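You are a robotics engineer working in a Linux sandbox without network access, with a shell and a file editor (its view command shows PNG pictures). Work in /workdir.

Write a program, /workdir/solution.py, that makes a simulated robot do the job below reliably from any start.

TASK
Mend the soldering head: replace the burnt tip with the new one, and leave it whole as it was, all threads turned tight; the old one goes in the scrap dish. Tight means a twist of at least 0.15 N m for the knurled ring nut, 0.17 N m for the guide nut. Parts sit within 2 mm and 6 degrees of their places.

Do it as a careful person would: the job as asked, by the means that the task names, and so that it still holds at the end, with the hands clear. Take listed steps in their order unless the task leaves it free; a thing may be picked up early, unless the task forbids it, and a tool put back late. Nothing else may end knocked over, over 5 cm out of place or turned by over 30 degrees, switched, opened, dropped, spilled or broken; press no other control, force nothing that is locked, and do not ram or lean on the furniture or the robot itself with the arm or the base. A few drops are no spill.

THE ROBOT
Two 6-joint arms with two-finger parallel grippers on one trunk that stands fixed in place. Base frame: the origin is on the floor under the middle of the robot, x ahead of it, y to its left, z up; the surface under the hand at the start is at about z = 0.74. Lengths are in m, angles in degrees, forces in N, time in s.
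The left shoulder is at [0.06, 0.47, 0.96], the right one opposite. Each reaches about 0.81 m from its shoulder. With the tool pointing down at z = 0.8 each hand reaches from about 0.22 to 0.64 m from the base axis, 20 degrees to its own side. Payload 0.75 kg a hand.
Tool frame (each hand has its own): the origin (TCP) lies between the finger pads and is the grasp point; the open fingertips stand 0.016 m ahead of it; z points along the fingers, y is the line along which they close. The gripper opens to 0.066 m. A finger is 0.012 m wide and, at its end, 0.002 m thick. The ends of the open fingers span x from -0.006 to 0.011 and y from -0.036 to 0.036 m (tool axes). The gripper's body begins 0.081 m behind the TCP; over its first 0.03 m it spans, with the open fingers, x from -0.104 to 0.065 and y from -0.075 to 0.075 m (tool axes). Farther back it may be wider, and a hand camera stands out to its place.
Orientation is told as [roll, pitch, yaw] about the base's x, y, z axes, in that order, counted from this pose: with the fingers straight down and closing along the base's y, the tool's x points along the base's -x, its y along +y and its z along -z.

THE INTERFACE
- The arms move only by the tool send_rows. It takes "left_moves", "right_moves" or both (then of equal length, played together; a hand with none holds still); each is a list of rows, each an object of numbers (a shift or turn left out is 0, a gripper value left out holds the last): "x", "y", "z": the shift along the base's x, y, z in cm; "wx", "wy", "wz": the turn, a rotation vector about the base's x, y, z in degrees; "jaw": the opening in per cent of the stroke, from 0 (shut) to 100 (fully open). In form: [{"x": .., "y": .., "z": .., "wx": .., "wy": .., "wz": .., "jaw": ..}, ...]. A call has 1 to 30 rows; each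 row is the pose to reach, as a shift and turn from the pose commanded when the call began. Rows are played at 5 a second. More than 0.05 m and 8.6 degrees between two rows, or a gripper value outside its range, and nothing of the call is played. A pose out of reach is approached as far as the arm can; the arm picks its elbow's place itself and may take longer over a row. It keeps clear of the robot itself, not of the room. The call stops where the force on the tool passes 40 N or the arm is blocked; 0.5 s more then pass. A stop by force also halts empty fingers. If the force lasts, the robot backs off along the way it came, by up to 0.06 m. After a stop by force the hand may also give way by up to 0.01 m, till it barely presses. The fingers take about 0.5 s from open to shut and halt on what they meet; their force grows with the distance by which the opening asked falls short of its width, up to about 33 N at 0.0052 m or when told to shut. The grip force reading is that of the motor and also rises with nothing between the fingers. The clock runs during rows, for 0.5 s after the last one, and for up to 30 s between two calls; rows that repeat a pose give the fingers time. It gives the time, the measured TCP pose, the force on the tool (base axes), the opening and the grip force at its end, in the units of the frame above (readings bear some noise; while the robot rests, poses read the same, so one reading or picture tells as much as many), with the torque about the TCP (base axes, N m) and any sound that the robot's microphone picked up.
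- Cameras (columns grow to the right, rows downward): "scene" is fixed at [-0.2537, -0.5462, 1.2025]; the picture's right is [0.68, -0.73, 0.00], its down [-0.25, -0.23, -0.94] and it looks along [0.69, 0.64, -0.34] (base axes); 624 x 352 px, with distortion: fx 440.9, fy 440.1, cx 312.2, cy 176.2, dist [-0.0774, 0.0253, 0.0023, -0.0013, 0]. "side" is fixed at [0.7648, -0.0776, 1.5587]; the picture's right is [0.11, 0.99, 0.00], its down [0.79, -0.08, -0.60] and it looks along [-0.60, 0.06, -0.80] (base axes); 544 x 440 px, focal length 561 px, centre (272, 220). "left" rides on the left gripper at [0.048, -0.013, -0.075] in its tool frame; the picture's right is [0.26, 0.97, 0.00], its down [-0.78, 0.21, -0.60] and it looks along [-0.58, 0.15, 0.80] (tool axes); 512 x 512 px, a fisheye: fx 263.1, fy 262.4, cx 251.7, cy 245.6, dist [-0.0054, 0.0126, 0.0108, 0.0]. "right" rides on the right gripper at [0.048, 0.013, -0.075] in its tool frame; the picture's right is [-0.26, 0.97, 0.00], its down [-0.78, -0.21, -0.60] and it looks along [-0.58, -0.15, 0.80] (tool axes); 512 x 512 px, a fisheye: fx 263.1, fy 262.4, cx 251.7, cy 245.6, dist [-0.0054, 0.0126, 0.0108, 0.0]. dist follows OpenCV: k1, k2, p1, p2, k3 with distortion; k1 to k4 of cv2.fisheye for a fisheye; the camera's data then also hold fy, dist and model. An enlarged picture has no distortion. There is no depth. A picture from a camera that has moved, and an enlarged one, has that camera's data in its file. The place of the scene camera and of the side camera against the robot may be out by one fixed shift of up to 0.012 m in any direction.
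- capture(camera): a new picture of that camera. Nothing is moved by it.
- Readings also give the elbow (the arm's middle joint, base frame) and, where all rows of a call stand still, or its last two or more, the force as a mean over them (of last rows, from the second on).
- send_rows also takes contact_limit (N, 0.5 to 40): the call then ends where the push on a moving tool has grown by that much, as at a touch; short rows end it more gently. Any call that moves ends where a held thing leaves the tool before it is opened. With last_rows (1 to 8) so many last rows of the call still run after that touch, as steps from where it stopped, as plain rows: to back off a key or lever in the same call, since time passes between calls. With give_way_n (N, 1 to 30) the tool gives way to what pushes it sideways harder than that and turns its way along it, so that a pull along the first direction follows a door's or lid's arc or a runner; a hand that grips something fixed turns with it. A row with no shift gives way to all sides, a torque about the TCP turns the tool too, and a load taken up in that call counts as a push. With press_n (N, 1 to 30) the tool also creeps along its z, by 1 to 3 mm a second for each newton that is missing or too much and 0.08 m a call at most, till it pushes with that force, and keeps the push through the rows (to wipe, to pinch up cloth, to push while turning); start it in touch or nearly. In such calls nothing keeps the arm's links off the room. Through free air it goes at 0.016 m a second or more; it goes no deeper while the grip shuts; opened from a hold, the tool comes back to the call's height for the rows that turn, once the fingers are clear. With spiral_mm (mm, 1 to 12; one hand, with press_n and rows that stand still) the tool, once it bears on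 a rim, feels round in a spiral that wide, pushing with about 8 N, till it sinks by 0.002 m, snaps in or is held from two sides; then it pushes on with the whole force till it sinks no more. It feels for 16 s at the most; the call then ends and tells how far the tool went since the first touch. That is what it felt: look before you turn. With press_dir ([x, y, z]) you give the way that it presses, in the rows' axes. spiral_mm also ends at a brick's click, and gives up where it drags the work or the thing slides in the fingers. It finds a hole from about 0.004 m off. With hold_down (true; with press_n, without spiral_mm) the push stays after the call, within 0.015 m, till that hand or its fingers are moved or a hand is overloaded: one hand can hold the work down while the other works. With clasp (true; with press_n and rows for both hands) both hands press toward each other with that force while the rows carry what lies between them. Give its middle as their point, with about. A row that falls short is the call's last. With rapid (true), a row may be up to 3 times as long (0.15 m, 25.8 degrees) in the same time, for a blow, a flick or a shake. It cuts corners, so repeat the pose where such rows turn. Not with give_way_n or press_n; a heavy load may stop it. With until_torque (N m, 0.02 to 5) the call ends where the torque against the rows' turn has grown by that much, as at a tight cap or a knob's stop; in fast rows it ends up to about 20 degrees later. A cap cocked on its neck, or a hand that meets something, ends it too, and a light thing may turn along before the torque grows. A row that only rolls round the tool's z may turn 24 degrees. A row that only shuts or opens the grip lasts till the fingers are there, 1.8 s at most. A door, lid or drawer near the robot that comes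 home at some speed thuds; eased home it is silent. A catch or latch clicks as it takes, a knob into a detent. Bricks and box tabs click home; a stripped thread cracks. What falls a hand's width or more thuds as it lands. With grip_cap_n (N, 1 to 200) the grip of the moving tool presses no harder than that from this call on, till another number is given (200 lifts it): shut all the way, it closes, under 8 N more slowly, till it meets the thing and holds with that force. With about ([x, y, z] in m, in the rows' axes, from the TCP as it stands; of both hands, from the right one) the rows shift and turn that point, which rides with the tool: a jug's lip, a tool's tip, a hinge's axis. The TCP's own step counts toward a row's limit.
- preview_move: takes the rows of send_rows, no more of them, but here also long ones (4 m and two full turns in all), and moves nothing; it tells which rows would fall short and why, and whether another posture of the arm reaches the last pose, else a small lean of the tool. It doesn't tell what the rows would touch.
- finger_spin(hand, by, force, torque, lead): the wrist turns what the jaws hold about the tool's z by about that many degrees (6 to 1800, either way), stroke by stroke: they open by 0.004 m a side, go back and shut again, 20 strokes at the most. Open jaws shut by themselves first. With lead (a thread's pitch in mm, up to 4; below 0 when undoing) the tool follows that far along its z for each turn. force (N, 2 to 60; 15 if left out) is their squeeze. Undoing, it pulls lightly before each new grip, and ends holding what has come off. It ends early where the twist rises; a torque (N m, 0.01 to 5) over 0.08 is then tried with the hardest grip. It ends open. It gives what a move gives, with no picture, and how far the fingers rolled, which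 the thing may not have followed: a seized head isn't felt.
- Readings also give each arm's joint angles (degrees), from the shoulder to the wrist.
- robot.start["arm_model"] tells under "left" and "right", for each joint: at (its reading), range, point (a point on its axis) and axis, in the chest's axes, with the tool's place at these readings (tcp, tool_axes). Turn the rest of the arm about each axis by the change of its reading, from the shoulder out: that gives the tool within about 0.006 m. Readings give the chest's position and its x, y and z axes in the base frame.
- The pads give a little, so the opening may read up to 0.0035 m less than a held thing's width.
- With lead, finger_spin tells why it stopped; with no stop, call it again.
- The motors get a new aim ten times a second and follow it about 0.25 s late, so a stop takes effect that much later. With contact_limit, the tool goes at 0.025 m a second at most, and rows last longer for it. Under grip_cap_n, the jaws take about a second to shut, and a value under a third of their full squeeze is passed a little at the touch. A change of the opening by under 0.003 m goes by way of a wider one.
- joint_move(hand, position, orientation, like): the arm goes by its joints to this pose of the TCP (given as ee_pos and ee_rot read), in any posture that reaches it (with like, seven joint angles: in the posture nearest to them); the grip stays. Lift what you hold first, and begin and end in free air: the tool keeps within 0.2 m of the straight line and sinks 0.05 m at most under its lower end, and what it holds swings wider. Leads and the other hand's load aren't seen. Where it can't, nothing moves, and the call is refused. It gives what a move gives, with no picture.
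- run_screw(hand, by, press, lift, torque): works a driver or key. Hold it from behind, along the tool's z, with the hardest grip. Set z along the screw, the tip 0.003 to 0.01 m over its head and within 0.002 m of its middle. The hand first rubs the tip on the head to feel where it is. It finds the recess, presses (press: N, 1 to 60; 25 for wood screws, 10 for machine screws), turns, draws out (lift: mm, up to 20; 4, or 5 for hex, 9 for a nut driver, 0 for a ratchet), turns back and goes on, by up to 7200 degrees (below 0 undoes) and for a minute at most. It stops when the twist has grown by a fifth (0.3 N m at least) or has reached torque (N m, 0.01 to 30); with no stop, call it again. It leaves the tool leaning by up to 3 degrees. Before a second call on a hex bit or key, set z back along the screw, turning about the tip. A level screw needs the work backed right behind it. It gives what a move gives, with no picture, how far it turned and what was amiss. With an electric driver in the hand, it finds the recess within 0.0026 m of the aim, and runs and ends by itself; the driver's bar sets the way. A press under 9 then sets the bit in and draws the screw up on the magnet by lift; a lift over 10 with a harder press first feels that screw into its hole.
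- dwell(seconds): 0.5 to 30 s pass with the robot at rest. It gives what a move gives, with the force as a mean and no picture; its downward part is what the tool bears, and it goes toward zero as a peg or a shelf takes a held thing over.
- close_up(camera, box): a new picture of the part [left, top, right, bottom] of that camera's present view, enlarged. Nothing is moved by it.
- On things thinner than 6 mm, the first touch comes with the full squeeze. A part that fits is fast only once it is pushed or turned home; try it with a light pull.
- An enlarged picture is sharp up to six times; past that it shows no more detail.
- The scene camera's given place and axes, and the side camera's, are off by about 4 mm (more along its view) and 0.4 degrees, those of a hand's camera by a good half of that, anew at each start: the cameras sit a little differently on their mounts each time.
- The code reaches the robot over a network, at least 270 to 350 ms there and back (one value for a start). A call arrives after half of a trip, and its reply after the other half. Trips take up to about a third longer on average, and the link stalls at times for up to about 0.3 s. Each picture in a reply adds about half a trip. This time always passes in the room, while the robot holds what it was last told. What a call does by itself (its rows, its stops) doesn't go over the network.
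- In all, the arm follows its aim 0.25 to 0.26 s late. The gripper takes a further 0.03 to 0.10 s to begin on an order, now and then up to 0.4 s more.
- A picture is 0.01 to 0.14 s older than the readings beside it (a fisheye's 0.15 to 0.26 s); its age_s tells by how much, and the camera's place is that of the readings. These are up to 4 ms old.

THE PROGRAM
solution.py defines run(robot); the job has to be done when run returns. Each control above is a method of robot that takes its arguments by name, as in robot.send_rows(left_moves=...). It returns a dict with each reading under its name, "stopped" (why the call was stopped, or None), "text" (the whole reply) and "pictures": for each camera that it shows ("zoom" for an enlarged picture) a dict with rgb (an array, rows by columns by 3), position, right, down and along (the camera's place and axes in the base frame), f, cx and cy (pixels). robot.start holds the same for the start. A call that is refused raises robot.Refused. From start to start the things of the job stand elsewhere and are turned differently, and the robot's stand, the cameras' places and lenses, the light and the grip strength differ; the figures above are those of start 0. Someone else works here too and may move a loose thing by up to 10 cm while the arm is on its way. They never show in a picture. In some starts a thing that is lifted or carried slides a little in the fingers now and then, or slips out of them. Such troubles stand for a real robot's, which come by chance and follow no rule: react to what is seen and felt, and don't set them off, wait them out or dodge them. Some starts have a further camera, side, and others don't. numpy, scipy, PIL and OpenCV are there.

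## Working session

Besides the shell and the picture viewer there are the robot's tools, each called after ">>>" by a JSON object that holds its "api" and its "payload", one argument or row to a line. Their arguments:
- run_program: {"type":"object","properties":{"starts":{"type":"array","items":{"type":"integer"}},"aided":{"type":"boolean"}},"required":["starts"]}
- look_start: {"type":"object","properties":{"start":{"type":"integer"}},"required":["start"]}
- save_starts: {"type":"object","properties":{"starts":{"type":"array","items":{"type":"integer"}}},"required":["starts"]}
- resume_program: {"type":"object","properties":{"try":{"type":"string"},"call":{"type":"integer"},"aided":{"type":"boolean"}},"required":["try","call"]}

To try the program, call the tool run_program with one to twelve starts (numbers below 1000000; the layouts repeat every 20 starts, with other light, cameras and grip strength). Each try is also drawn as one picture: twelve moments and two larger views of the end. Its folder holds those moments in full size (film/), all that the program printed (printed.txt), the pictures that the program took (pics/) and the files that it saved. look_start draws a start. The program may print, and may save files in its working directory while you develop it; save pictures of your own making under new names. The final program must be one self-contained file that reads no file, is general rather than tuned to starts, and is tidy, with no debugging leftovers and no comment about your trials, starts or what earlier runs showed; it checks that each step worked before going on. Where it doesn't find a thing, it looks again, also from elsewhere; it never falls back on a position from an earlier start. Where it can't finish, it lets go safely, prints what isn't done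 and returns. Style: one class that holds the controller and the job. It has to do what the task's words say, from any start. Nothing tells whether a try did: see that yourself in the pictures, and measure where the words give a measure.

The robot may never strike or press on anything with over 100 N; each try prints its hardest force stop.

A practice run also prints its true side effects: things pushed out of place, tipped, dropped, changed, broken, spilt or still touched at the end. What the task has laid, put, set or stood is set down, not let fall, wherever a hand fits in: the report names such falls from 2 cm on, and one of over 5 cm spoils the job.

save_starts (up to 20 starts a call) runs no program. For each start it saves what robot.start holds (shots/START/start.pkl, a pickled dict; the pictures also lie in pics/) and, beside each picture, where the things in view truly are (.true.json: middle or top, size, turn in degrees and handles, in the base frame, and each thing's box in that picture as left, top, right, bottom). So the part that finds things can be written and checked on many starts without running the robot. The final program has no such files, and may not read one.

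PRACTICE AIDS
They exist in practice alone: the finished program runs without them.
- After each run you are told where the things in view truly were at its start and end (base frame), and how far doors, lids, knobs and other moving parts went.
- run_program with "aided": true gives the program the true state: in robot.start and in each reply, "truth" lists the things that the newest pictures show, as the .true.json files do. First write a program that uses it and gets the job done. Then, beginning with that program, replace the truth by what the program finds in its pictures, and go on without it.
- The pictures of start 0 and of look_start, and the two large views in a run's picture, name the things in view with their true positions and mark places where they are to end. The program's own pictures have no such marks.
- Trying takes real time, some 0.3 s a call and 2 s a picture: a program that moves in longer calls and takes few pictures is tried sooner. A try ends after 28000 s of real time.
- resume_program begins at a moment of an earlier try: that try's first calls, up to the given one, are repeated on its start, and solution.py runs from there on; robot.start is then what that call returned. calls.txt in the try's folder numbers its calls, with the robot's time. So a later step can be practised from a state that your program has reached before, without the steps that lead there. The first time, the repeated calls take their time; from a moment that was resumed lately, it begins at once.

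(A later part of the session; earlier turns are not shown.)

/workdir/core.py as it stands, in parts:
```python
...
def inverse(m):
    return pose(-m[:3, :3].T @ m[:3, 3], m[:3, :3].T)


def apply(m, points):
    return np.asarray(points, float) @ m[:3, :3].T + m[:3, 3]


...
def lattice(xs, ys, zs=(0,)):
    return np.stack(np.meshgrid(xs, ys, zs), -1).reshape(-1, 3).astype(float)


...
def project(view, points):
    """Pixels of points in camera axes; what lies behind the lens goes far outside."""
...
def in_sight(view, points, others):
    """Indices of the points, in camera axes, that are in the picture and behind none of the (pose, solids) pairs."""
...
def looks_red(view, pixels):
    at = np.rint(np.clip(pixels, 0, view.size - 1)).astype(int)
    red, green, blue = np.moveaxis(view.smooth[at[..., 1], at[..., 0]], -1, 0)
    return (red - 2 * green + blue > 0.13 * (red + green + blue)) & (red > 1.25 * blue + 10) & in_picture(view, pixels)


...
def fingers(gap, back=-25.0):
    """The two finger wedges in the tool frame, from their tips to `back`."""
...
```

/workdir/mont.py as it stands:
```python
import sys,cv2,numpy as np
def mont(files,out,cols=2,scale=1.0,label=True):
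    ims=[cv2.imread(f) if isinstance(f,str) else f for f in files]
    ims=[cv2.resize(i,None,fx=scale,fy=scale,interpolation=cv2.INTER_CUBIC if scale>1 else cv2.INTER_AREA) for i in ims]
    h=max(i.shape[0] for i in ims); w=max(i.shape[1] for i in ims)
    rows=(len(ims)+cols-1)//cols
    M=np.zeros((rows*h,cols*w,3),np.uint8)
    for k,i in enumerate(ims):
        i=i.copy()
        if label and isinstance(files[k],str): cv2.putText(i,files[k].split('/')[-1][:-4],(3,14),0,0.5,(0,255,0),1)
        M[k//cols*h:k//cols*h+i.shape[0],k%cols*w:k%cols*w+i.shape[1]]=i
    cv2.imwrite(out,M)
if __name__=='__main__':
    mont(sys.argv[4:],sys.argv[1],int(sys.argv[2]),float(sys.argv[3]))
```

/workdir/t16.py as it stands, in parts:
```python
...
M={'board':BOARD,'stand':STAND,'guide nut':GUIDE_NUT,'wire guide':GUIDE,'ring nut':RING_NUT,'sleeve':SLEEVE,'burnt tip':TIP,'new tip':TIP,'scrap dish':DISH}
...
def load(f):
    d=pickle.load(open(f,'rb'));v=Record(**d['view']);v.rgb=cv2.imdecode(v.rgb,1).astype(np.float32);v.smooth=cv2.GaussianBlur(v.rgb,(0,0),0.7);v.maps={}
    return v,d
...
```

```bash
cd /workdir; grep -n "left the tool" runs/0[23]*_start*/log.txt | cut -c1-200; for f in $(grep -l "left the tool" runs/0[23]*_start*/log.txt); do echo "== $f"; grep -B7 -A2 "left the tool" $f | cut -c1-190; grep FOUND $f | head -2; done
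```

```text
runs/031_start25/log.txt:187:  STOP 160 send_rows stopped in row 10 (left hand): the held thing left the tool; the commanded pose is now the measured one
runs/031_start27/log.txt:116:  STOP 84 send_rows stopped in row 13 (left hand): the held thing left the tool; the commanded pose is now the measured one
runs/031_start28/log.txt:313:  STOP 242 send_rows stopped in row 4 (left hand): the held thing left the tool; the commanded pose is now the measured one
runs/033_start61/log.txt:123:  STOP 104 send_rows stopped in row 13 (left hand): the held thing left the tool; the commanded pose is now the measured one
runs/033_start63/log.txt:126:  STOP 85 send_rows stopped in row 13 (left hand): the held thing left the tool; the commanded pose is now the measured one
== runs/031_start25/log.txt
 156 settle 1.5 calls 1 [-0.35 -0.1  -5.04 -0.02  0.25 -0.  ] -> [ 0.02 -0.41 -0.68 -0.03  0.14  0.02]
 157 glide    l tcp [  0.28  -3.42 873.43] z [0.05 0.19] hd -45.2 gap 25.8 F [ 3.1 -4.1  0.4] M [ 0.14  0.1  -0.04] q [47. 35. 73.  4. 70.  4.] g 0.0
        miss [-0.49  0.18 -0.41]
 157 settle 0.6 calls 0 [-0.49  0.18 -0.41 -0.19  0.05 -0.21] -> [-0.49  0.18 -0.41 -0.19  0.05 -0.21]
 158 gap      l tcp [  0.09  -3.31 873.33] z [-0.02  0.26] hd -45.2 gap 11.5 F [ 3.3 -3.2  0.7] M [0.1  0.02 0.  ] q [47. 35. 73.  4. 70.  4.] g 12.6
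 159 glide    l tcp [ -0.63  -2.65 883.43] z [-0.28  0.42] hd -45.2 gap 11.3 F [ 1.8 -2.1  0.2] M [ 0.18  0.04 -0.03] q [47. 35. 72.  4. 72.  4.] g 9.2
        miss [ 0.77 -0.68  1.9 ]
  STOP 160 send_rows stopped in row 10 (left hand): the held thing left the tool; the commanded pose is now the measured one
!!!!! TROUBLE 160 Trouble('the sleeve left the fingers') ['<lambda>:1337', 'shelve:1200', 'carry:1184', 'take:1124', 'glide:1448', 'glide:815', 'follow:1452', 'follow:798', 'send:1456', 'sen
PLAN sleeve ('left', 'lean 0') 0.0s
== runs/031_start27/log.txt
  80 glide    l tcp [ -2.36 -55.18 893.11] z [-0.52  0.46] hd -89.9 gap 17.3 F [ 1.6 -1.9 -0.5] M [-0.05  0.04  0.01] q [ 46.  29.  81.  -2.  70. -44.] g 33.2
        miss [ 0.69 -0.51  3.42]
  81 glide    l tcp [ -3.01 -54.47 951.72] z [-0.59  0.69] hd -90.2 gap 17.3 F [ 2.2 -2.  -0.5] M [0.04 0.11 0.05] q [ 46.  26.  75.  -2.  80. -44.] g 33.0
        miss [ 0.66 -0.75  0.96]
  82 sweep    l tcp [ -0.44 165.98 953.52] z [ 0.33 -0.11] hd -90.1 gap 17.3 F [ 0.3 -0.4 -0.4] M [-0.07 -0.07  0.01] q [ 20.   3. 107.  -2.  69. -71.] g 33.8
  83 obs lw stand      ok  ag 0.57 n 110 sur 0.9 [-0.87  0.43 -0.46  0.08  0.11  0.02] 0.1s
  83 obs lw board      ok  ag 0.74 n 394 sur 0.7 [-0.1   0.25  0.28  0.05  0.   -0.03] 0.1s
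  STOP 84 send_rows stopped in row 13 (left hand): the held thing left the tool; the commanded pose is now the measured one
!!!!! TROUBLE 84 Trouble('the wire guide left the fingers') ['<lambda>:1335', 'shelve:1200', 'carry:1191', 'put:1170', 'glide:1448', 'glide:815', 'follow:1452', 'follow:798', 'send:1456', 's
PLAN wire guide ('left', 'lean 0') 0.0s
== runs/031_start28/log.txt
 237 settle 1.5 calls 1 [-1.83  1.32 -3.78  0.22  0.37  0.25] -> [-0.66 -0.08 -0.97  0.21  0.23  0.  ]
 238 glide    l tcp [-51.45 191.12 790.47] z [ 0.01 -0.11] hd -30.1 gap 25.6 F [ 1.5 -0.2 -3.1] M [ 0.03  0.02 -0.02] q [ 29.  10. 137.   2.  32.   1.] g 0.1
        miss [-1.24  0.24 -0.24]
 239 settle 0.6 calls 1 [-1.24  0.24 -0.24  0.1   0.17 -0.  ] -> [ 0.17  0.1  -0.33  0.22 -0.25 -0.01]
 240 gap      l tcp [-52.78 191.27 790.66] z [-0.41 -0.23] hd -30.3 gap 11.6 F [ 1.1 -0.6  0.2] M [ 0.   -0.04 -0.08] q [ 29.  10. 137.   3.  32.  -0.] g 9.1
 241 glide    l tcp [-52.1  190.73 804.46] z [-0.03 -0.2 ] hd -30.0 gap 11.6 F [ 1.6 -0.6 -0.6] M [ 0.05  0.13 -0.03] q [ 29.   8. 137.   3.  35.   1.] g 9.0
        miss [-0.74  0.54 -1.8 ]
  STOP 242 send_rows stopped in row 4 (left hand): the held thing left the tool; the commanded pose is now the measured one
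!!!!! TROUBLE 242 Trouble('the sleeve left the fingers') ['<lambda>:1340', 'fit:1214', 'carry:1184', 'take:1124', 'glide:1448', 'glide:815', 'follow:1452', 'follow:798', 'send:1456', 'send:7
PLAN sleeve ('left', 'lean 0') 0.0s
== runs/033_start61/log.txt
        miss [-0.63 -1.11  1.44]
PLAN put board [  0.  150.  750.8] tilt 0 tool 6
 101 glide    l tcp [ -1.8  -52.91 951.84] z [ 1.62 -8.5 ] hd -89.7 gap 17.3 F [-2.1  3.1 -2.5] M [-0.14 -0.02  0.03] q [ 53.  48.  36.   7.  88. -37.] g 33.7
        miss [ 1.18 -0.48  4.57]
 102 sweep    l tcp [ -0.96 166.72 958.25] z [-0.01 -6.39] hd -89.9 gap 17.0 F [ 2.  -0.7 -0.8] M [-0.03  0.05  0.01] q [ 34.  13.  93.   9.  70. -58.] g 33.2
 103 obs lw stand      ok  ag 0.60 n 93 sur 1.0 [-1.35 -0.08 -0.06 -0.01  0.16  0.03] 0.0s
 103 obs lw board      ok  ag 0.74 n 449 sur 1.3 [ 0.38  0.31  0.31 -0.03 -0.1  -0.03] 0.1s
  STOP 104 send_rows stopped in row 13 (left hand): the held thing left the tool; the commanded pose is now the measured one
!!!!! TROUBLE 104 Trouble('the wire guide left the fingers') ['<lambda>:1547', 'shelve:1394', 'carry:1381', 'put:1708', 'put:1340', 'glide:1687', 'glide:852', 'follow:1691', 'follow:835', 's
FIND 104 wire guide
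FOUND 85 guide nut board [-52.98 140.13 757.92] z [ 0.82 -0.28] yaw -0.1 tilt 1 TRUE[85] [-53. 140. 758.] yaw 65.0 tilt 0
FOUND 114 wire guide board [  7.3  166.28 768.01] z [ 0.14 -0.33] yaw 11.2 tilt 0 TRUE[114] [  2. 193. 781.] yaw -79.0 tilt 0
== runs/033_start63/log.txt
        miss [ 0.56 -0.21  1.81]
PLAN put board [  0.  150.  750.8] tilt 0 tool 0
  82 glide    l tcp [ -4.51 -56.55 954.11] z [-0.11  0.13] hd -91.0 gap 17.4 F [ 2.2 -1.6  0.1] M [ 0.14  0.08 -0.03] q [ 45.  11.  97.   1.  71. -44.] g 33.1
        miss [ 0.76 -0.52  0.22]
  83 sweep    l tcp [  0.88 163.76 955.37] z [ 0.6  -0.13] hd -90.0 gap 17.4 F [ 0.6 -1.2 -1.2] M [ 0.01 -0.17  0.  ] q [ 13.  -9. 120.   1.  66. -76.] g 32.8
  84 obs lw stand      ok  ag 0.56 n 81 sur 2.0 [-2.43  1.24 -0.89  0.17  0.23 -0.02] 0.0s
  84 obs lw board      ok  ag 0.72 n 404 sur 1.2 [ 0.3   0.43  0.39  0.02 -0.05  0.06] 0.1s
  STOP 85 send_rows stopped in row 13 (left hand): the held thing left the tool; the commanded pose is now the measured one
  SOUND 85 heard: thud
!!!!! TROUBLE 85 Trouble('the wire guide left the fingers') ['<lambda>:1547', 'shelve:1394', 'carry:1381', 'put:1708', 'put:1340', 'glide:1687', 'glide:852', 'follow:1691', 'follow:835', 'se
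FOUND 95 wire guide board [  1.65 153.39 768.09] z [ 0.05 -0.46] yaw -0.1 tilt 0 TRUE[95] [  2. 181. 781.] yaw -90.0 tilt 0
FOUND 177 burnt tip stand [ -3.02  -3.01 862.29] z [ 0.29 -0.11] yaw -1.4 tilt 0 TRUE[177] [ -3.  -2. 862.] yaw -90.0 tilt 0
```

```bash
cd /workdir; sed -n 286,302p runs/033_start62/log.txt | cut -c1-230; sed -n 258,274p runs/033_start77/log.txt | cut -c1-230; sed -n 255,282p runs/033_start60/log.txt | cut -c1-230; sed -n 356,374p runs/033_start68/log.txt | cut -c1-230; cat src/vision.py
```

```text
FIND 215 burnt tip
 216 glide    l tcp [ -30.81 -201.58  941.84] z [ 27.03 -30.06] hd -48.4 gap 22.1 F [ 1.4 -2.7  0.4] M [0.13 0.05 0.09] q [ 69.  34.  73. -27.  36.  39.] g 0.1
        miss [ 1.02 -1.34  0.55]
 218 sweep    r tcp [ -21.91 -207.45  943.07] z [ 0.18 -0.1 ] hd 52.4 gap 66.0 F [1.7 3.  1.2] M [-0.12  0.12 -0.02] q [54. 19. 86. -1. 74. -0.] g 0.1
 219 gap      r tcp [ -22.01 -207.65  942.97] z [ 0.18 -0.1 ] hd 52.4 gap 66.0 F [ 3.1  4.1 -0.2] M [-0.08  0.12 -0.02] q [54. 19. 86. -1. 74. -0.] g 0.0
 220 obs rw stand      ok  ag 0.57 n 179 sur 1.3 [-0.9  -0.7  -0.09  0.03 -0.15  0.03] 0.0s
 220 obs rw board      ok  ag 0.71 n 334 sur 1.8 [-0.16 -0.2   0.68  0.28 -0.03  0.06] 0.0s
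 221 obs rz burnt tip  NO  ag 0.00 n 0 sur 0.0 [-0. -0. -0.  0.  0.  0.] 0.0s [ -4.34  -3.81 862.  ] z [0. 0.] yaw 1.1 TRUE[221] [ -13. -219.  757.] yaw 47.0 tilt 92
 222 obs rz burnt tip  NO  ag 0.00 n 0 sur 0.0 [-0. -0. -0.  0.  0.  0.] 0.0s [ -4.34  -3.81 887.4 ] z [0. 0.] yaw 1.1 TRUE[222] [ -13. -219.  757.] yaw 47.0 tilt 92
 223 obs rz burnt tip  NO  ag 0.00 n 0 sur 0.0 [-0. -0. -0.  0.  0.  0.] 0.0s [-58.18 193.73 781.13] z [0.2  0.09] yaw -30.0 TRUE[223] [ -13. -219.  757.] yaw 47.0 tilt 92
search 2.4s 0.64/68[ -25. -210.  758.] t92 0.61/68[ -27. -207.  758.] t92 0.59/71[ -28. -206.  758.] t92 0.57/72[   2. -241.  758.] t92
search 2.1s 0.66/22[ -47. -279.  746.] t92 0.64/20[ -80. -279.  746.] t92 0.61/20[ -20. -278.  746.] t92 0.60/21[ -50. -278.  746.] t92
search 2.1s 0.29/56[-103. -263.  754.] t92 0.28/56[-104. -218.  754.] t92 0.20/51[ -84. -264.  754.] t92 0.19/54[-111. -268.  754.] t92
search 2.4s 0.62/67[ 158. -245.  746.] t92 0.61/66[ 158. -245.  746.] t93 0.63/55[ 158. -237.  746.] t92 0.66/47[ 159. -212.  746.] t92
 228 obs rz burnt tip  ok  ag 0.62 n 127 sur 0.6 [-1.36 -0.35  0.48  0.21 -0.27  0.02] 0.1s [ 157.47 -275.85  745.93] z [ -1.93 -57.24] yaw 88.5 TRUE[228] [ -13. -219.  757.] yaw 47.0 tilt 92
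FOUND 228 burnt tip board [ 157.47 -275.85  745.93] z [ -1.93 -57.24] yaw 88.5 tilt 92 TRUE[228] [ -13. -219.  757.] yaw 47.0 tilt 92
TAKES burnt tip 0 0.8s
 205 glide    r tcp [  17.59 -262.98  941.35] z [-23.6    4.75] hd -7.9 gap 22.1 F [7.  3.7 1.2] M [-0.07  0.15  0.07] q [ 30.  38.  59.  21. 104.  38.] g 0.1
        miss [-0.88  1.   -0.52]
 206 sweep    r tcp [   7.71 -259.68  942.3 ] z [0.32 0.14] hd 39.8 gap 22.1 F [4.3 4.1 1.4] M [-0.05  0.14 -0.03] q [39. 23. 80.  4. 79. -2.] g 0.0
 207 gap      r tcp [   7.52 -259.88  942.3 ] z [0.32 0.14] hd 39.8 gap 66.0 F [ 0.7  0.5 -0.6] M [ 0.06 -0.16  0.  ] q [39. 23. 80.  4. 79. -2.] g 0.1
 208 obs rw stand      ok  ag 0.77 n 25 sur 1.0 [ 1.15  0.84  0.78  0.12 -0.08 -0.09] 0.0s
 208 obs rw board      ok  ag 0.72 n 238 sur 0.9 [ 0.14 -0.42 -0.22 -0.02 -0.    0.02] 0.1s
 209 obs rz burnt tip  NO  ag 0.00 n 0 sur 0.0 [-0.  0. -0.  0.  0.  0.] 0.0s [ -3.34  -2.21 862.  ] z [0. 0.] yaw 1.0 TRUE[209] [  -3. -259.  757.] yaw -95.0 tilt 92
 210 obs rz burnt tip  NO  ag 0.00 n 0 sur 0.0 [-0.  0. -0.  0.  0.  0.] 0.0s [ -3.34  -2.21 887.4 ] z [0. 0.] yaw 1.0 TRUE[210] [  -3. -259.  757.] yaw -95.0 tilt 92
 211 obs rz burnt tip  NO  ag 0.00 n 0 sur 0.0 [ 0. -0. -0.  0.  0.  0.] 0.0s [-56.48 192.8  781.28] z [-0.38 -0.05] yaw 0.4 TRUE[211] [  -3. -259.  757.] yaw -95.0 tilt 92
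search 2.4s 0.71/71[ -32. -255.  754.] t92 0.66/71[ -31. -256.  754.] t92 0.58/72[  25. -266.  757.] t92 0.55/76[ -32. -259.  758.] t92
 213 obs rz burnt tip  NO  ag 0.40 n 175 sur 0.5 [-0.87  0.18  0.1   0.47 -0.4  -0.01] 0.1s [  -4.05 -260.81  756.48] z [-56.4    9.93] yaw -9.9 TRUE[213] [  -3. -259.  757.] yaw -95.0 tilt 92
search 2.3s 0.34/29[  -8. -334.  746.] t92 0.28/41[   6. -321.  746.] t92 0.28/41[   7. -325.  746.] t92 0.30/26[  -4. -331.  746.] t92
search 1.9s 0.43/53[ -54. -256.  754.] t92 0.41/36[-116. -274.  746.] t92 0.42/33[-114. -279.  746.] t92 0.36/56[ -54. -259.  754.] t92
search 2.4s 0.61/82[ 188. -233.  746.] t91 0.61/78[ 186. -200.  746.] t92 0.67/49[ 107. -275.  747.] t92 0.57/78[ 186. -208.  747.] t93
 217 obs rz burnt tip  ok  ag 0.58 n 199 sur 1.0 [-1.12  0.22 -0.64 -1.31 -1.49  0.01] 0.1s [ 186.88 -203.29  746.38] z [-3.69 57.18] yaw 100.5 TRUE[217] [  -3. -259.  757.] yaw -95.0 tilt 92
FOUND 217 burnt tip board [ 186.88 -203.29  746.38] z [-3.69 57.18] yaw 100.5 tilt 90 TRUE[217] [  -3. -259.  757.] yaw -95.0 tilt 92
TAKES burnt tip 0 0.3s
 209 obs rw stand      NO  ag 0.00 n 0 sur 0.0 [0. 0. 0. 0. 0. 0.] 0.0s
 209 obs rw board      ok  ag 0.73 n 146 sur 0.8 [-0.2  -0.46  0.28 -0.04  0.08 -0.02] 0.0s
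 209 obs rw scrap dish ok  ag 0.56 n 307 sur 2.1 [ 3.02  0.38 -0.2   0.97 -1.83 -0.13] 0.1s [  26.05 -274.38  747.96] z [ 0.1  -2.28] yaw 52.1 TRUE[209] [  25. -274.  758.] yaw 52.0 tilt 0
 210 obs rz burnt tip  ok  ag 0.77 n 153 sur 1.7 [ 0.63 -0.36 -1.38 -0.1  -1.02  0.06] 0.1s [  26.64 -275.02  793.97] z [19.04 45.04] yaw 68.1 TRUE[210] [  27. -275.  795.] yaw -62.0 tilt 59
 211 settle 3.0 calls 1 [ 0.86  3.66 -3.88  0.8   0.24 -0.18] -> [ 0.36  0.86  0.96  0.11  0.02 -0.26]
 212 glide    r tcp [  33.37 -260.42  781.36] z [ -9.95 -21.14] hd 66.8 gap 7.4 F [-1.8 -1.4  0.4] M [-0.11  0.01  0.02] q [ 43.  42.  86. -11.  75. -17.] g 32.7
        miss [-0.92  0.23 -1.61]
 213 gap      r tcp [  33.48 -259.62  781.25] z [ -9.88 -20.96] hd 67.0 gap 16.8 F [-0.6 -1.7 -0.9] M [ 0.12 -0.11  0.04] q [ 43.  42.  86. -10.  75. -17.] g 0.0
 214 glide    r tcp [  34.74 -258.06  817.93] z [ -9.72 -20.72] hd 67.0 gap 16.8 F [ 2.1  1.6 -0.7] M [-0.09  0.09 -0.02] q [ 43.  38.  85. -10.  79. -18.] g 0.0
        miss [-1.3  -1.6  -1.65]
 215 obs rw stand      NO  ag 0.00 n 0 sur 0.0 [ 0.  0. -0.  0.  0.  0.] 0.0s
 215 obs rw board      ok  ag 0.74 n 180 sur 0.4 [ 0.06  0.02  0.14  0.02  0.04 -0.  ] 0.0s
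 216 obs rz burnt tip  NO  ag 0.39 n 211 sur 0.8 [-0.6  -1.16 -1.06 -3.72  0.18 -0.12] 0.1s [  30.36 -267.59  757.05] z [22.97 52.46] yaw -113.6 TRUE[216] [  30. -269.  757.] yaw -17.0 tilt 92
!!!!! TROUBLE 216 Trouble('the burnt tip is not seen where it was set down') ['<lambda>:1550', 'scrap:1420', 'carry:1383', 'see_resting:1360']
FIND 216 burnt tip
 217 glide    r tcp [  36.08 -257.02  945.01] z [ -9.61 -20.61] hd 66.9 gap 16.8 F [-0.7 -1.9 -1.3] M [ 0.05  0.03 -0.04] q [ 43.  28.  76. -10.  98. -21.] g 0.0
        miss [-0.89 -0.42 -3.55]
 218 sweep    r tcp [  32.62 -266.94  945.49] z [0.55 0.36] hd 37.2 gap 16.8 F [-0.6 -0.3 -0.9] M [ 0.15 -0.08 -0.01] q [38. 11. 98. -1. 70.  3.] g 0.0
 219 gap      r tcp [  32.42 -266.84  945.5 ] z [0.47 0.31] hd 37.3 gap 65.9 F [ 1.4  1.  -0.1] M [-0.01  0.02 -0.01] q [38. 11. 98. -1. 70.  3.] g 0.1
 220 obs rw stand      ok  ag 0.66 n 134 sur 0.8 [ 0.43  0.81  0.4   0.09 -0.03 -0.09] 0.0s
 220 obs rw board      ok  ag 0.72 n 213 sur 2.1 [ 0.16 -0.77 -0.15 -0.03 -0.07  0.07] 0.0s
 221 obs rz burnt tip  NO  ag 0.00 n 0 sur 0.0 [-0. -0. -0.  0.  0.  0.] 0.0s [ -1.14  -1.27 862.  ] z [0. 0.] yaw 0.4 TRUE[221] [  30. -269.  757.] yaw -17.0 tilt 92
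 222 obs rz burnt tip  NO  ag 0.00 n 0 sur 0.0 [-0. -0. -0.  0.  0.  0.] 0.0s [ -1.14  -1.27 887.4 ] z [0. 0.] yaw 0.4 TRUE[222] [  30. -269.  757.] yaw -17.0 tilt 92
 223 obs rz burnt tip  NO  ag 0.00 n 0 sur 0.0 [-0. -0. -0.  0.  0.  0.] 0.0s [-57.87 192.86 781.09] z [-0.03 -0.03] yaw -44.9 TRUE[223] [  30. -269.  757.] yaw -17.0 tilt 92
search 2.3s 0.75/78[  18. -296.  758.] t92 0.60/78[  22. -296.  757.] t92 0.61/76[  21. -298.  757.] t92 0.55/76[  19. -300.  757.] t92
 225 obs rz burnt tip  ok  ag 0.73 n 182 sur 0.7 [ 0.96 -0.18 -0.07 -0.27 -1.48  0.02] 0.1s [  29.96 -268.88  756.02] z [22.46 52.72] yaw -118.6 TRUE[225] [  30. -269.  757.] yaw -17.0 tilt 92
FOUND 225 burnt tip board [  29.96 -268.88  756.02] z [22.46 52.72] yaw -118.6 tilt 90 TRUE[225] [  30. -269.  757.] yaw -17.0 tilt 92
MARK 7 226 t 473.0 wall 04:37:04
search 2.3s 0.60/70[ 47.  21. 768.] t92 0.81/18[-11.  24. 768.] t92 0.45/71[ 41.  18. 768.] t92 0.34/69[ 27.  30. 767.] t92
 247 obs lz new tip    NO  ag 0.48 n 198 sur 1.4 [ 2.9   0.58  1.14 -0.16 -0.74 -0.24] 0.1s [ 71.3    3.06 766.68] z [ 45.72 -34.46] yaw 143.1 TRUE[247] [ 72.   5. 758.] yaw -57.0 tilt 107
 248 obs lz new tip    NO  ag 0.55 n 205 sur 4.3 [ 3.42  3.09 -1.13  5.54  6.4  -0.24] 0.1s [ 67.16   3.44 766.73] z [ 49.65 -28.54] yaw 150.5 TRUE[248] [ 72.   5. 758.] yaw -57.0 tilt 107
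search 2.2s 0.34/52[ 10. -98. 754.] t92 0.31/52[ 11. -75. 768.] t92 0.28/72[ -5. -98. 754.] t92 0.30/50[ 11. -94. 768.] t92
search 2.2s 0.31/56[-104.  -21.  754.] t92 0.29/56[-103.   52.  754.] t92 0.28/60[-103.   26.  754.] t92 0.28/53[-103.   57.  754.] t92
search 2.5s 0.71/72[149.  28. 746.] t92 0.69/82[149.  32. 746.] t92 0.69/78[149.  30. 745.] t92 0.67/77[155. -60. 746.] t92
 252 obs lz new tip    NO  ag 0.52 n 155 sur 1.9 [ 2.81 -1.88  2.14 -0.64 -0.93 -0.02] 0.1s [148.03  57.76 745.06] z [-2.49 57.21] yaw -87.9 TRUE[252] [ 72.   5. 758.] yaw -57.0 tilt 107
 253 obs lz new tip    NO  ag 0.51 n 166 sur 1.3 [ 2.76 -1.73  0.3  -0.39 -0.84 -0.15] 0.1s [147.78  61.86 745.  ] z [-2.32 57.22] yaw -88.0 TRUE[253] [ 72.   5. 758.] yaw -57.0 tilt 107
 254 obs lz new tip    NO  ag 0.49 n 162 sur 1.4 [ 2.39 -1.48  1.52 -0.71 -0.45 -0.13] 0.1s [148.32  59.99 744.4 ] z [-2.24 57.22] yaw -88.1 TRUE[254] [ 72.   5. 758.] yaw -57.0 tilt 107
search 2.2s 0.42/28[ 35. 147. 754.] t92 0.42/26[-59. 125. 757.] t92 0.38/28[ 50. 137. 754.] t92 0.34/25[ 54. 142. 754.] t92
search 2.2s 0.35/36[-62. -98. 754.] t92 0.31/39[ -65. -102.  754.] t92 0.31/41[-62. -93. 754.] t92 0.28/34[-80. -77. 754.] t92
search 2.6s 0.65/90[157. -89. 746.] t92 0.65/91[156. -77. 746.] t91 0.66/81[ 161. -153.  746.] t92 0.65/86[ 159. -120.  746.] t92
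 258 obs lz new tip    NO  ag 0.52 n 185 sur 1.1 [ 1.89 -1.23  0.78  0.35  0.45 -0.17] 0.1s [155.9  -58.96 744.48] z [-2.07 57.22] yaw -88.2 TRUE[258] [ 72.   5. 758.] yaw -57.0 tilt 107
 259 obs lz new tip    NO  ag 0.52 n 188 sur 1.0 [ 1.37  1.03  0.86  0.54 -2.07  0.1 ] 0.1s [ 158.16 -106.43  745.43] z [  3.75 -57.17] yaw 94.5 TRUE[259] [ 72.   5. 758.] yaw -57.0 tilt 107
 260 obs lz new tip    NO  ag 0.52 n 169 sur 1.1 [ 2.28 -1.45 -0.21  0.21  0.84 -0.12] 0.1s [ 160.08 -123.3   744.43] z [-1.84 57.23] yaw -88.4 TRUE[260] [ 72.   5. 758.] yaw -57.0 tilt 107
search 1.9s 0.54/17[-90. 169. 757.] t92 0.38/62[-89. 111. 754.] t92 0.35/62[-90. 111. 754.] t92 0.27/40[-62. 128. 757.] t92
search 2.3s 0.73/53[143. 127. 746.] t92 0.74/51[146.  87. 746.] t92 0.72/54[144. 127. 746.] t92 0.74/49[145.  85. 746.] t92
 263 obs lz new tip    ok  ag 0.55 n 135 sur 1.0 [ 2.06  1.18 -0.31  0.61  0.67  0.05] 0.1s [146.52  97.52 743.44] z [  5.88 -56.92] yaw 96.0 TRUE[263] [ 72.   5. 758.] yaw -57.0 tilt 107
FOUND 263 new tip board [146.52  97.52 743.44] z [  5.88 -56.92] yaw 96.0 tilt 93 TRUE[263] [ 72.   5. 758.] yaw -57.0 tilt 107


# ---------------------------------------------------------------- pictures

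def view_of(picture):
    """A picture with its lens; points are given to it in the camera's own axes."""
    rgb = np.asarray(picture["rgb"], np.float32)
    axes = np.array([picture["right"], picture["down"], picture["along"]], float).T
    told = pose(np.array(picture["position"]) * 1000, Rotation.from_matrix(axes).as_matrix())
    return Record(rgb=rgb, smooth=cv2.GaussianBlur(rgb, (0, 0), 0.7), told=told, maps={},
                  of_interest=np.ones(rgb.shape[:2], np.uint8),
                  grain=0.7 if picture.get("model") else 1.0,
                  size=np.array(rgb.shape[1::-1]), model=picture.get("model"), dist=picture.get("dist"),
                  focal=np.array([picture["f"], picture.get("fy", picture["f"])]),
                  centre=np.array([picture["cx"], picture["cy"]]) - 0.5)


def project(view, points):
    """Pixels of points in camera axes; what lies behind the lens goes far outside."""
    points = np.asarray(points, float)
    flat, depth = points[..., :2], points[..., 2:]
    k = view.dist
    if view.model == "fisheye":
        radius = np.maximum(np.linalg.norm(flat, axis=-1, keepdims=True), 1e-9)
        angle = np.arctan2(radius, depth)
        a2 = angle * angle
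        plane = flat / radius * angle * (1 + a2 * (k[0] + a2 * (k[1] + a2 * (k[2] + a2 * k[3]))))
    else:
        plane = flat / np.maximum(depth, 1e-3)
        if view.model == "radial":
            u, v = plane[..., :1], plane[..., 1:]
            r2 = np.minimum(u * u + v * v, 1.5)
            plane = plane * (1 + r2 * (k[0] + r2 * (k[1] + r2 * k[4]))) + np.concatenate(
                [2 * k[2] * u * v + k[3] * (r2 + 2 * u * u), k[2] * (r2 + 2 * v * v) + 2 * k[3] * u * v], -1)
    return np.clip(plane * view.focal + view.centre, -1e4, 1e4)


def in_picture(view, pixels, margin=3):
    """Which pixels lie in the usable part of a picture."""
    good = ((pixels > margin) & (pixels < view.size - 1 - margin)).all(-1)
    if view.model == "fisheye":
        good &= np.linalg.norm(pixels - view.centre, axis=-1) < 1.02 * view.focal[0]
    return good


def in_sight(view, points, others):
    """Indices of the points, in camera axes, that are in the picture and behind none of the (pose, solids) pairs."""
    keep = np.flatnonzero(in_picture(view, project(view, points)))
    for place, solids in others:
        into = inverse(place)
        keep = keep[~hidden(apply(into, points[keep]), into[:3, 3], solids)]
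    return keep


def outline(view, place, solids, others=(), spacing=4.0):
    """Visible edge points of solids whose frame has the pose `place` in camera axes.

    `others` are (pose, solids) pairs of things that may stand in front of them.
    """
    eye = inverse(place)[:3, 3]
    lines, owner = lines_of(solids, eye)
    span = lines[:, 1] - lines[:, 0]
    near = unit(lines - eye)
    seen = np.linalg.norm(near[:, 1] - near[:, 0], axis=1) * view.focal[0] / spacing
    marks = np.r_[0, np.cumsum(np.minimum(seen, 300))]
    steps = np.arange(0.5, marks[-1])
    line = np.searchsorted(marks, steps) - 1
    share = (steps - marks[line]) / (marks[line + 1] - marks[line])
    points = lines[line, 0] + span[line] * share[:, None]
    keep = in_sight(view, apply(place, points), [(place, solids), *others])
    points, line = points[keep], line[keep]
    pixels, tangents = project(view, apply(place, points)), unit(span[line])
    along = unit(project(view, apply(place, points + 0.1 * tangents)) - pixels)
    return Record(points=points, tangents=tangents, pixels=pixels, normals=along[:, ::-1] * [1, -1],
                  owner=owner[line])


def thinned(edge, most=120):
    few = slice(None, None, 1 + len(edge.points) // most)
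    return Record(**{name: values[few] for name, values in vars(edge).items()})


def find_edges(view, edge, reach, count=4):
    """For each outline point, the offsets and strengths of the best picture edges across it."""
    offsets = np.arange(-reach - 1.0, reach + 1.01, 0.5)
    across = edge.pixels[:, None] + offsets[None, :, None] * edge.normals[:, None]
    along = (edge.normals[:, ::-1] * [1, -1])[:, None]
    colours = sum(cv2.remap(view.smooth, (across + side * along).astype(np.float32), None, cv2.INTER_CUBIC,
                            borderMode=cv2.BORDER_REPLICATE) for side in (-1.3, 0, 1.3)) / 3
    slope = np.linalg.norm(colours[:, 2:] - colours[:, :-2], axis=2) / math.sqrt(3)
    before, middle, after = slope[:, :-2], slope[:, 1:-1], slope[:, 2:]
    peaks = np.where((middle >= before) & (middle > after) & in_picture(view, across[:, 2:-2], 1), middle, 0)
    fine = offsets[2:-2] + 0.25 * (after - before) / np.maximum(2 * middle - before - after, 1e-3)
    best = np.argsort(-peaks, axis=1)[:, :count]
    return np.take_along_axis(fine, best, 1), np.take_along_axis(peaks, best, 1)


def match(misses, strengths, blur):
    """Expected miss and trust of each outline point, given the picture edges near it."""
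    vote = np.minimum(np.maximum(strengths - 1.5, 0), 14) * np.exp(-0.5 * (misses / blur) ** 2)
    total = vote.sum(1)
    return (vote * misses).sum(1) / np.maximum(total, 1e-9), total / (total + 3.0)


def fit_pose(view, start, expected, doubt, body, others):
    """Pose in camera axes, near `start`, at which a body's outline lies on the picture's edges.

    `doubt` is the covariance of the body's shift and turn, in its own axes, around `expected`.
    """
    place, stiffness = start, np.linalg.inv(doubt)
    nudges = np.r_[np.zeros((1, 6)), np.eye(6) * 0.01]
    for blur in (2.5, 1.5, 1.0, view.grain, view.grain):
        edge = outline(view, place, body.solids, others, max(3.0, 1.5 * blur))
        if len(edge.points) < 8:
            return Record(place=place, agreement=0.0, points=len(edge.points), doubt=doubt)
        offsets, strengths = find_edges(view, edge, math.ceil(2.5 * blur))
        for _ in range(4):
            moved = np.array([((project(view, apply(near, edge.points)) - edge.pixels) * edge.normals).sum(1)
                              for near in stepped(place, nudges, body.middle)])
            slopes = (moved[1:] - moved[0]).T / 0.01
            miss, trust = match(offsets - moved[0][:, None], strengths, blur)
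            weighted = slopes.T * trust / (4 * blur ** 2)
            information = stiffness + weighted @ slopes
            step = np.linalg.solve(information, weighted @ miss - stiffness @ offset(expected, place, body.middle))
            place = place @ about(body.middle, step[3:], step[:3])
    return Record(place=place, agreement=np.mean(trust * (np.abs(miss) < 1.2 * blur)), points=len(miss),
                  doubt=np.linalg.inv(information))


def edge_maps(view, blur):
    """For eight directions, how much edge of that direction lies near each pixel."""
    if not view.maps:
        dx = cv2.Sobel(view.smooth, cv2.CV_32F, 1, 0) / 8
        dy = cv2.Sobel(view.smooth, cv2.CV_32F, 0, 1) / 8
        xx, yy, xy = (dx * dx).mean(2), (dy * dy).mean(2), (dx * dy).mean(2)
        strength = np.clip((np.sqrt(xx + yy) - 2.0) / 5.0, 0, 1) * view.of_interest
        doubled = np.arctan2(2 * xy, xx - yy)
        fits = (np.maximum(np.cos(doubled - np.float32(k * np.pi / 4)), 0) for k in range(8))
        view.maps[0] = [strength * (fit * fit * fit - 0.21) for fit in fits]
    if blur not in view.maps:
        view.maps[blur] = np.array([cv2.GaussianBlur(sharp, (0, 0), blur) for sharp in view.maps[0]])
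    return view.maps[blur]


def overlook(view, things):
    """Keeps the outlines of known things, (pose, solids) pairs, out of a view's edge maps."""
    for place, solids in things:
        for u, v in outline(view, place, solids, things, 3).pixels:
            cv2.circle(view.of_interest, (round(u), round(v)), 3, 0, -1)


def edge_scores(view, blur, places, edge):
    """How well edge points agree with the picture for each of many poses in camera axes."""
    maps, scores = edge_maps(view, blur), []
    for chunk in np.array_split(places, 1 + len(places) * len(edge.points) // 100000):
        turns = chunk[:, :3, :3].transpose(0, 2, 1)
        spots = edge.points @ turns + chunk[:, None, :3, 3]
        pixels = project(view, spots)
        along = project(view, spots + edge.tangents @ turns) - pixels
        direction = np.rint(np.arctan2(-along[..., 0], along[..., 1]) * 8 / np.pi).astype(int) % 8
        at = np.rint(np.clip(pixels, 0, view.size - 1)).astype(int)
        scores.append((maps[direction, at[..., 1], at[..., 0]] * in_picture(view, pixels)).sum(1))
    return np.concatenate(scores)


def track(view, expected, doubt, body, others):
    """Finds a body near its expected pose: by trying poses within the doubt, then by fitting."""
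    edge = outline(view, expected, body.solids, others, 6)
    if len(edge.points) < 6:
        return Record(place=expected, agreement=0.0, points=0, doubt=doubt)
    edge = thinned(edge)
    root = np.linalg.cholesky(doubt).T
    shifts = [project(view, apply(near, edge.points)) - edge.pixels for near in stepped(expected, root, body.middle)]
    spread = math.sqrt(np.square((shifts * edge.normals).sum(2)).sum(0).mean())
    random, best, scale = np.random.default_rng(0), np.zeros((1, 6)), 1.3
    while spread * scale > 2.5:
        count = 2500 if spread * scale > 8 else 600
        tried = np.r_[best, best[random.integers(len(best), size=count)] + scale * random.normal(size=(count, 6))]
        blur = 5 if spread * scale > 16 else 3 if spread * scale > 6 else 2
        scores = edge_scores(view, blur, stepped(expected, tried @ root, body.middle), edge)
        scores -= 0.01 * scores.max() * np.square(tried).sum(1)
        best, scale = tried[np.argsort(-scores)[:8]], scale * 0.35
    start = stepped(expected, best[:1] @ root, body.middle)[0]
    return fit_pose(view, start, expected, doubt, body, others)


def search(view, back, places, tile, step, spread, body, others):
    """Fits, the best first, of a body that lies near one of the places, each standing for a level square tile.

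    `back` leads from the axes of the places, in which the body's `spread` is told, to those of the camera.
    """
    across = np.arange(-tile / 2, tile / 2, step) + step / 2
    shifts = np.array([back @ pose(shift) for shift in lattice(across, across)])
    found = []
    for place in places:
        edge = outline(view, back @ place, body.solids, others, 6)
        if len(edge.points) > 10:
            few = thinned(edge)
            scores = edge_scores(view, 3, shifts @ place, few) * math.sqrt(len(edge.points)) / len(few.points)
            into = adjoint(pose(turn=place[:3, :3].T))
            found.append((scores.max(), shifts[scores.argmax()] @ place, into @ np.diag(np.square(spread)) @ into.T))
    found.sort(key=lambda candidate: -candidate[0])
    fits = [track(view, place, doubt, body, others) for _, place, doubt in found[:8]]
    return sorted(fits, key=lambda fit: -fit.agreement * fit.points ** 0.25)


def looks_red(view, pixels):
    at = np.rint(np.clip(pixels, 0, view.size - 1)).astype(int)
    red, green, blue = np.moveaxis(view.smooth[at[..., 1], at[..., 0]], -1, 0)
    return (red - 2 * green + blue > 0.13 * (red + green + blue)) & (red > 1.25 * blue + 10) & in_picture(view, pixels)


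def red_patch(view, back, around, reach=320, step=2):
    """Pose and sides of the largest red rectangle on the level plane through a point."""
    across = np.arange(-reach, reach, step)
    mask = looks_red(view, project(view, apply(back, around + lattice(across, across))).reshape(len(across), -1, 2))
    mask = cv2.morphologyEx(mask.astype(np.uint8), cv2.MORPH_OPEN, np.ones((2, 2), np.uint8))
    contours = cv2.findContours(mask, cv2.RETR_EXTERNAL, cv2.CHAIN_APPROX_SIMPLE)[0]
    if not contours:
        return None
    middle, sides, angle = cv2.minAreaRect(max(contours, key=cv2.contourArea))
    place = pose(around + np.r_[np.array(middle) * step - reach, 0], (angle + 90 * (sides[0] < sides[1])) * EZ)
    return Record(place=place, sides=np.sort(sides)[::-1] * step)
```

```bash
cd /workdir; ls runs/033_start62/d022[0-9]* runs/033_start77/d021[0-9]* runs/033_start60/d021[56]* runs/033_start60/d022[45]*; python mont.py v/a.png 3 0.8 runs/033_start62/d0224*.jpg runs/033_start62/d0228*.jpg runs/033_start77/d0212*.jpg runs/033_start77/d0213*.jpg runs/033_start60/d0216*.jpg runs/033_start60/d0225*.jpg; cat t16.py
```

```text
runs/033_start60/d0215_rw.jpg
runs/033_start60/d0216_rz.jpg
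runs/033_start60/d0224_rz.jpg
runs/033_start60/d0225_rz.jpg
runs/033_start62/d0220_rw.jpg
runs/033_start62/d0221_rz.jpg
runs/033_start62/d0222_rz.jpg
runs/033_start62/d0223_rz.jpg
runs/033_start62/d0224_rz.jpg
runs/033_start62/d0225_rz.jpg
runs/033_start62/d0226_rz.jpg
runs/033_start62/d0227_rz.jpg
runs/033_start62/d0228_rz.jpg
runs/033_start77/d0210_rz.jpg
runs/033_start77/d0211_rz.jpg
runs/033_start77/d0212_rz.jpg
runs/033_start77/d0213_rz.jpg
runs/033_start77/d0214_rz.jpg
runs/033_start77/d0215_rz.jpg
runs/033_start77/d0216_rz.jpg
runs/033_start77/d0217_rz.jpg
import pickle,glob,sys,time,re
from core import *
np.set_printoptions(linewidth=200,suppress=True,precision=2)
M={'board':BOARD,'stand':STAND,'guide nut':GUIDE_NUT,'wire guide':GUIDE,'ring nut':RING_NUT,'sleeve':SLEEVE,'burnt tip':TIP,'new tip':TIP,'scrap dish':DISH}
H={'guide nut':14,'wire guide':34,'ring nut':16,'sleeve':36,'burnt tip':60,'new tip':60}
def load(f):
    d=pickle.load(open(f,'rb'));v=Record(**d['view']);v.rgb=cv2.imdecode(v.rgb,1).astype(np.float32);v.smooth=cv2.GaussianBlur(v.rgb,(0,0),0.7);v.maps={}
    return v,d
if __name__=='__main__':
  for s in (0,6,22,30):
    for f in sorted(glob.glob(f'runs/031_start{s}/v0*.pkl')):
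        v,d=load(f)
        if not v.model:continue
        b=inverse(d['poses']['board']);cam=b[:3,3]
        if cam[2]>995: print(f,cam,(b@d['poses'][d['arm']])[:3,3])
```

View /workdir/v/a.png

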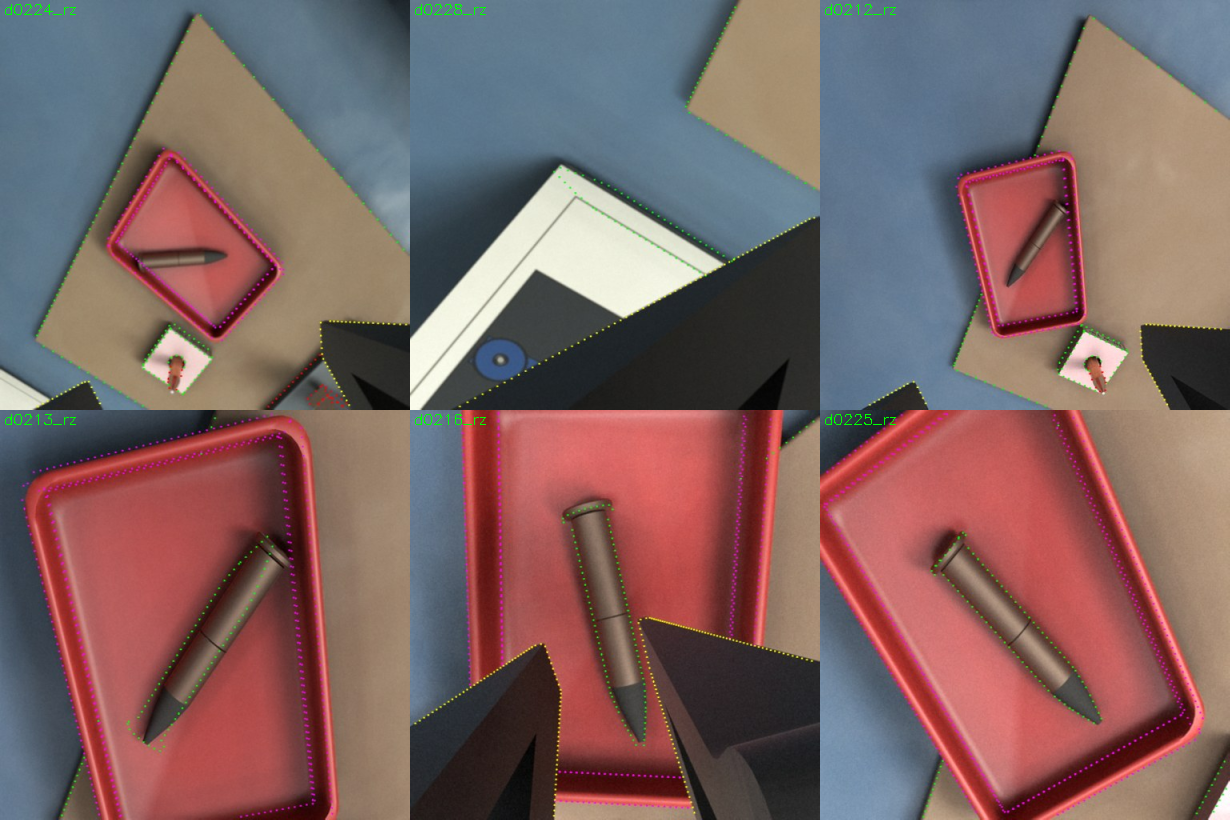

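```bash
cd /workdir; cat > t21.py <<'E'
from t16 import *
import os
MOUTH=lattice(np.arange(-42,43,2),np.arange(-26,27,2),(18,))
rows=[]
for run in sorted(glob.glob('runs/03[23]_start*')):
    out=[]
    for f in sorted(glob.glob(run+'/v0*.pkl')):
        d=pickle.load(open(f,'rb'));P=d['poses'];cam=inverse(P['scrap dish'])[:3,3]
        if np.linalg.norm(cam[:2])>200 or cam[2]<120 or not d['view']['model']:continue
        v,d=load(f)
        others=[(P[n],M[n]) for n in M if n not in('scrap dish','burnt tip')]+[(P[a],fingers(d['gaps'][a],-70)) for a in('left','right')]
        pts=apply(P['scrap dish'],MOUTH);k=in_sight(v,pts,others)
        if len(k)<500:continue
        px=project(v,pts[k]);red=looks_red(v,px);at=np.rint(px).astype(int);lum=v.smooth[at[:,1],at[:,0]].max(1)
        t,ds=d['truth'].get('burnt tip'),d['truth'].get('scrap dish') or d['truth'].get('red scrap dish')
        ind=t is not None and ds is not None and np.linalg.norm(np.array(t['centre'])-ds['centre'])<0.045
        out.append(f"{f[-7:-4]}{'*' if ind else ''}:{len(k)}/{(~red).sum()}/{((~red)&(lum<np.median(lum))).sum()}")
    print(run[5:],*out)
E
OMP_NUM_THREADS=1 python t21.py
```

```text
032_start21 001:1161/0/0 008:853/0/0 196*:900/251/251 198*:848/148/148 205*:907/100/98 210*:877/86/86 212*:807/90/88
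032_start23 001:1161/0/0 168*:1161/0/0 173:1161/0/0 175*:1161/0/0 180:1161/0/0 182*:1160/0/0 187:1161/0/0 189*:1160/0/0 194:1161/0/0 196*:1159/0/0 201:1161/0/0 203*:1161/0/0
032_start25 001:1161/0/0 008:1161/0/0 010:1054/16/16 019:793/7/7 023:756/5/5 027:720/1/1 031:717/3/3 036:636/8/8 039:629/12/12 048:874/3/3 132:1017/177/177 134:714/35/35 200*:1106/0/0 256*:1161/85/85 258*:1161/86/86 267*:928/104/104 346*:536/58/58 363*:1074/86/86 365*:695/61/61 375*:655/66/66 380*:963/74/74 382*:720/75/75 390*:529/59/59 394*:515/58/58 398*:570/59/59 405*:550/63/63 412*:513/56/56 433*:597/62/62
032_start27 195:1144/0/0 202:1151/0/0 209:1128/0/0 225*:1161/89/89 227*:785/80/80
032_start28 001:1161/0/0 211*:1161/90/90
032_start45 001:1161/0/0 008:1161/0/0 010:1061/18/18 019:856/5/5 025:838/6/6 029:767/3/3 037:750/4/4 041:747/5/5 045:710/12/12 051:645/3/3 076:567/0/0 078:540/4/4 153:795/182/182 193*:836/305/305 195:783/178/178 198:1161/154/154 200*:841/319/319 202*:808/178/178 209*:931/92/86 216*:534/97/80 263*:1161/159/159 265*:1161/326/326 274*:562/242/235 371*:547/42/42 404*:826/65/65 419*:678/54/54
032_start46 001:1161/0/0 008:1161/0/0 010:1161/3/3 017:1075/10/10 022:1029/0/0 026:1029/0/0 031:987/0/0 035:995/4/4 043:964/6/6 048:1161/0/0 050:1108/0/0 173*:1054/10/10 191*:766/84/84 193*:606/68/68 343*:1161/75/75 345*:1161/79/79 355*:1161/76/76 360*:1041/75/75 362*:772/77/77 370*:599/85/85 374*:605/89/89 380*:614/83/83 384*:587/80/80 387*:618/84/84 409*:560/80/80
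032_start47 189*:1161/75/75 191*:797/73/73
032_start49 001:1161/0/0 051:1055/0/0 053:769/21/21 185*:803/338/338 187*:819/159/159 194*:981/92/76 199*:1161/89/89 385*:1161/90/90 387*:884/199/198 400*:812/73/73 405*:538/41/41
032_start52 001:1161/0/0 008:1161/0/0 010:1141/9/9 018:1072/4/4 023:1014/0/0 030:1007/0/0 036:936/0/0 043:946/3/3 048:931/18/18 054:968/0/0 056:784/0/0 189*:792/218/218 191*:804/164/164 198*:993/96/88 203*:1161/121/119 384*:1127/79/79 386*:853/71/71 394*:882/76/76 399*:1119/78/78 401*:965/92/92 410*:800/74/74 415*:819/73/73 421*:800/73/73 425*:855/82/82 432*:762/70/70 453*:872/84/84 460*:819/79/79
032_start53 001:1161/0/0 008:1125/0/0 010:1061/0/0 021:1040/0/0 029:1032/0/0 035:1000/0/0 043:954/0/0 050:954/0/0 057:903/0/0 065:985/0/0 067:729/0/0 091:690/0/0 093:691/0/0 206*:765/364/343 208*:781/167/167 215*:980/96/88 346*:749/66/58 362*:680/49/49 374*:670/47/47
032_start54 008:1161/0/0 010:1132/12/12 016:1004/6/6 023:961/1/1 028:911/0/0 032:895/0/0 037:864/7/7 042:822/8/8 051:1161/0/0 053:1147/0/0 176*:1161/0/0 190*:614/48/48 192*:501/45/45 329*:1161/82/82 331*:1161/93/93 340*:1161/84/84 345*:1105/82/82 347*:910/83/83 356*:760/65/65 360*:774/73/73 365*:726/68/68 371*:602/60/60 374*:633/60/60
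033_start60 001:1161/0/0 008:526/0/0 207*:861/293/293 209*:764/153/153 215*:930/92/92 220*:1161/81/81 228*:1090/85/85 230*:696/75/75
033_start61 001:1161/0/0 008:863/0/0 010:513/0/0 206*:582/321/277 208*:805/158/156 216*:798/117/116 221*:940/88/88 223*:830/99/99 373*:988/90/90
033_start62 001:1161/0/0 008:1140/0/0 010:1025/0/0 022:981/0/0 028:1008/0/0 032:1009/0/0 036:999/0/0 040:1038/0/0 045:971/18/18 220*:1161/127/127
033_start63 001:1161/0/0 189*:1161/0/0 197*:1161/80/80 206*:877/65/65
033_start64 180*:726/172/172 182*:813/171/171 189*:926/86/86 194*:660/66/66 196*:664/72/71
033_start66 001:1161/0/0 008:1161/0/0 010:1161/3/3 018:1092/4/4 023:1064/0/0 030:1039/0/0 035:1008/0/0 040:1003/13/13 045:991/9/9 050:1161/0/0 052:1161/0/0 175*:1161/0/0 182*:1161/81/81 204*:1077/176/167 223*:900/83/83 232*:753/55/55 234*:608/50/50 272*:1161/75/75 274*:1161/81/81 283*:1125/279/279 392*:1161/82/82 394*:1161/85/85 403*:1161/89/89 408*:1145/78/78 410*:992/82/82 422*:879/76/76 428*:905/80/80 433*:828/71/71 438*:874/77/77 444*:833/78/78 466*:933/81/81
033_start67 220*:860/0/0 243*:1161/86/86 245*:735/77/77
033_start68 001:1161/0/0 209*:1161/73/73
033_start71 001:1161/0/0 008:1032/0/0 010:1146/10/10 022:938/12/12 028:919/0/0 032:883/0/0 036:843/2/2 045:853/18/18 052:781/17/17 060:1161/0/0 062:1078/0/0 097:1160/0/0 121:1161/97/56 133:1160/0/0 157:1161/128/51 169:1160/0/0 193:1161/209/64 205:1161/0/0 310*:907/238/238 312*:874/176/172 315*:875/166/156 322*:957/103/98 369*:1161/100/100
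033_start72 001:1161/0/0 008:1161/0/0 010:1161/4/4 017:1086/8/8 023:1060/1/1 029:1056/0/0 037:1022/0/0 041:1005/3/3 048:1005/9/9 053:996/0/0 055:670/1/1 174:1137/0/0 176:824/0/0 194*:1161/117/117 219*:545/90/87 238*:1161/88/88 425*:1155/84/84 427*:907/99/99 443*:976/90/90 448*:1145/87/87 450*:965/93/93 460*:874/89/89 465*:869/87/87 469*:855/91/91 474*:882/89/89 481*:865/92/92 502*:867/101/101
033_start77 001:1161/0/0 201*:1161/697/558 208*:1161/83/83
033_start78 001:1161/0/0 199:1161/0/0 201:573/1/1
```

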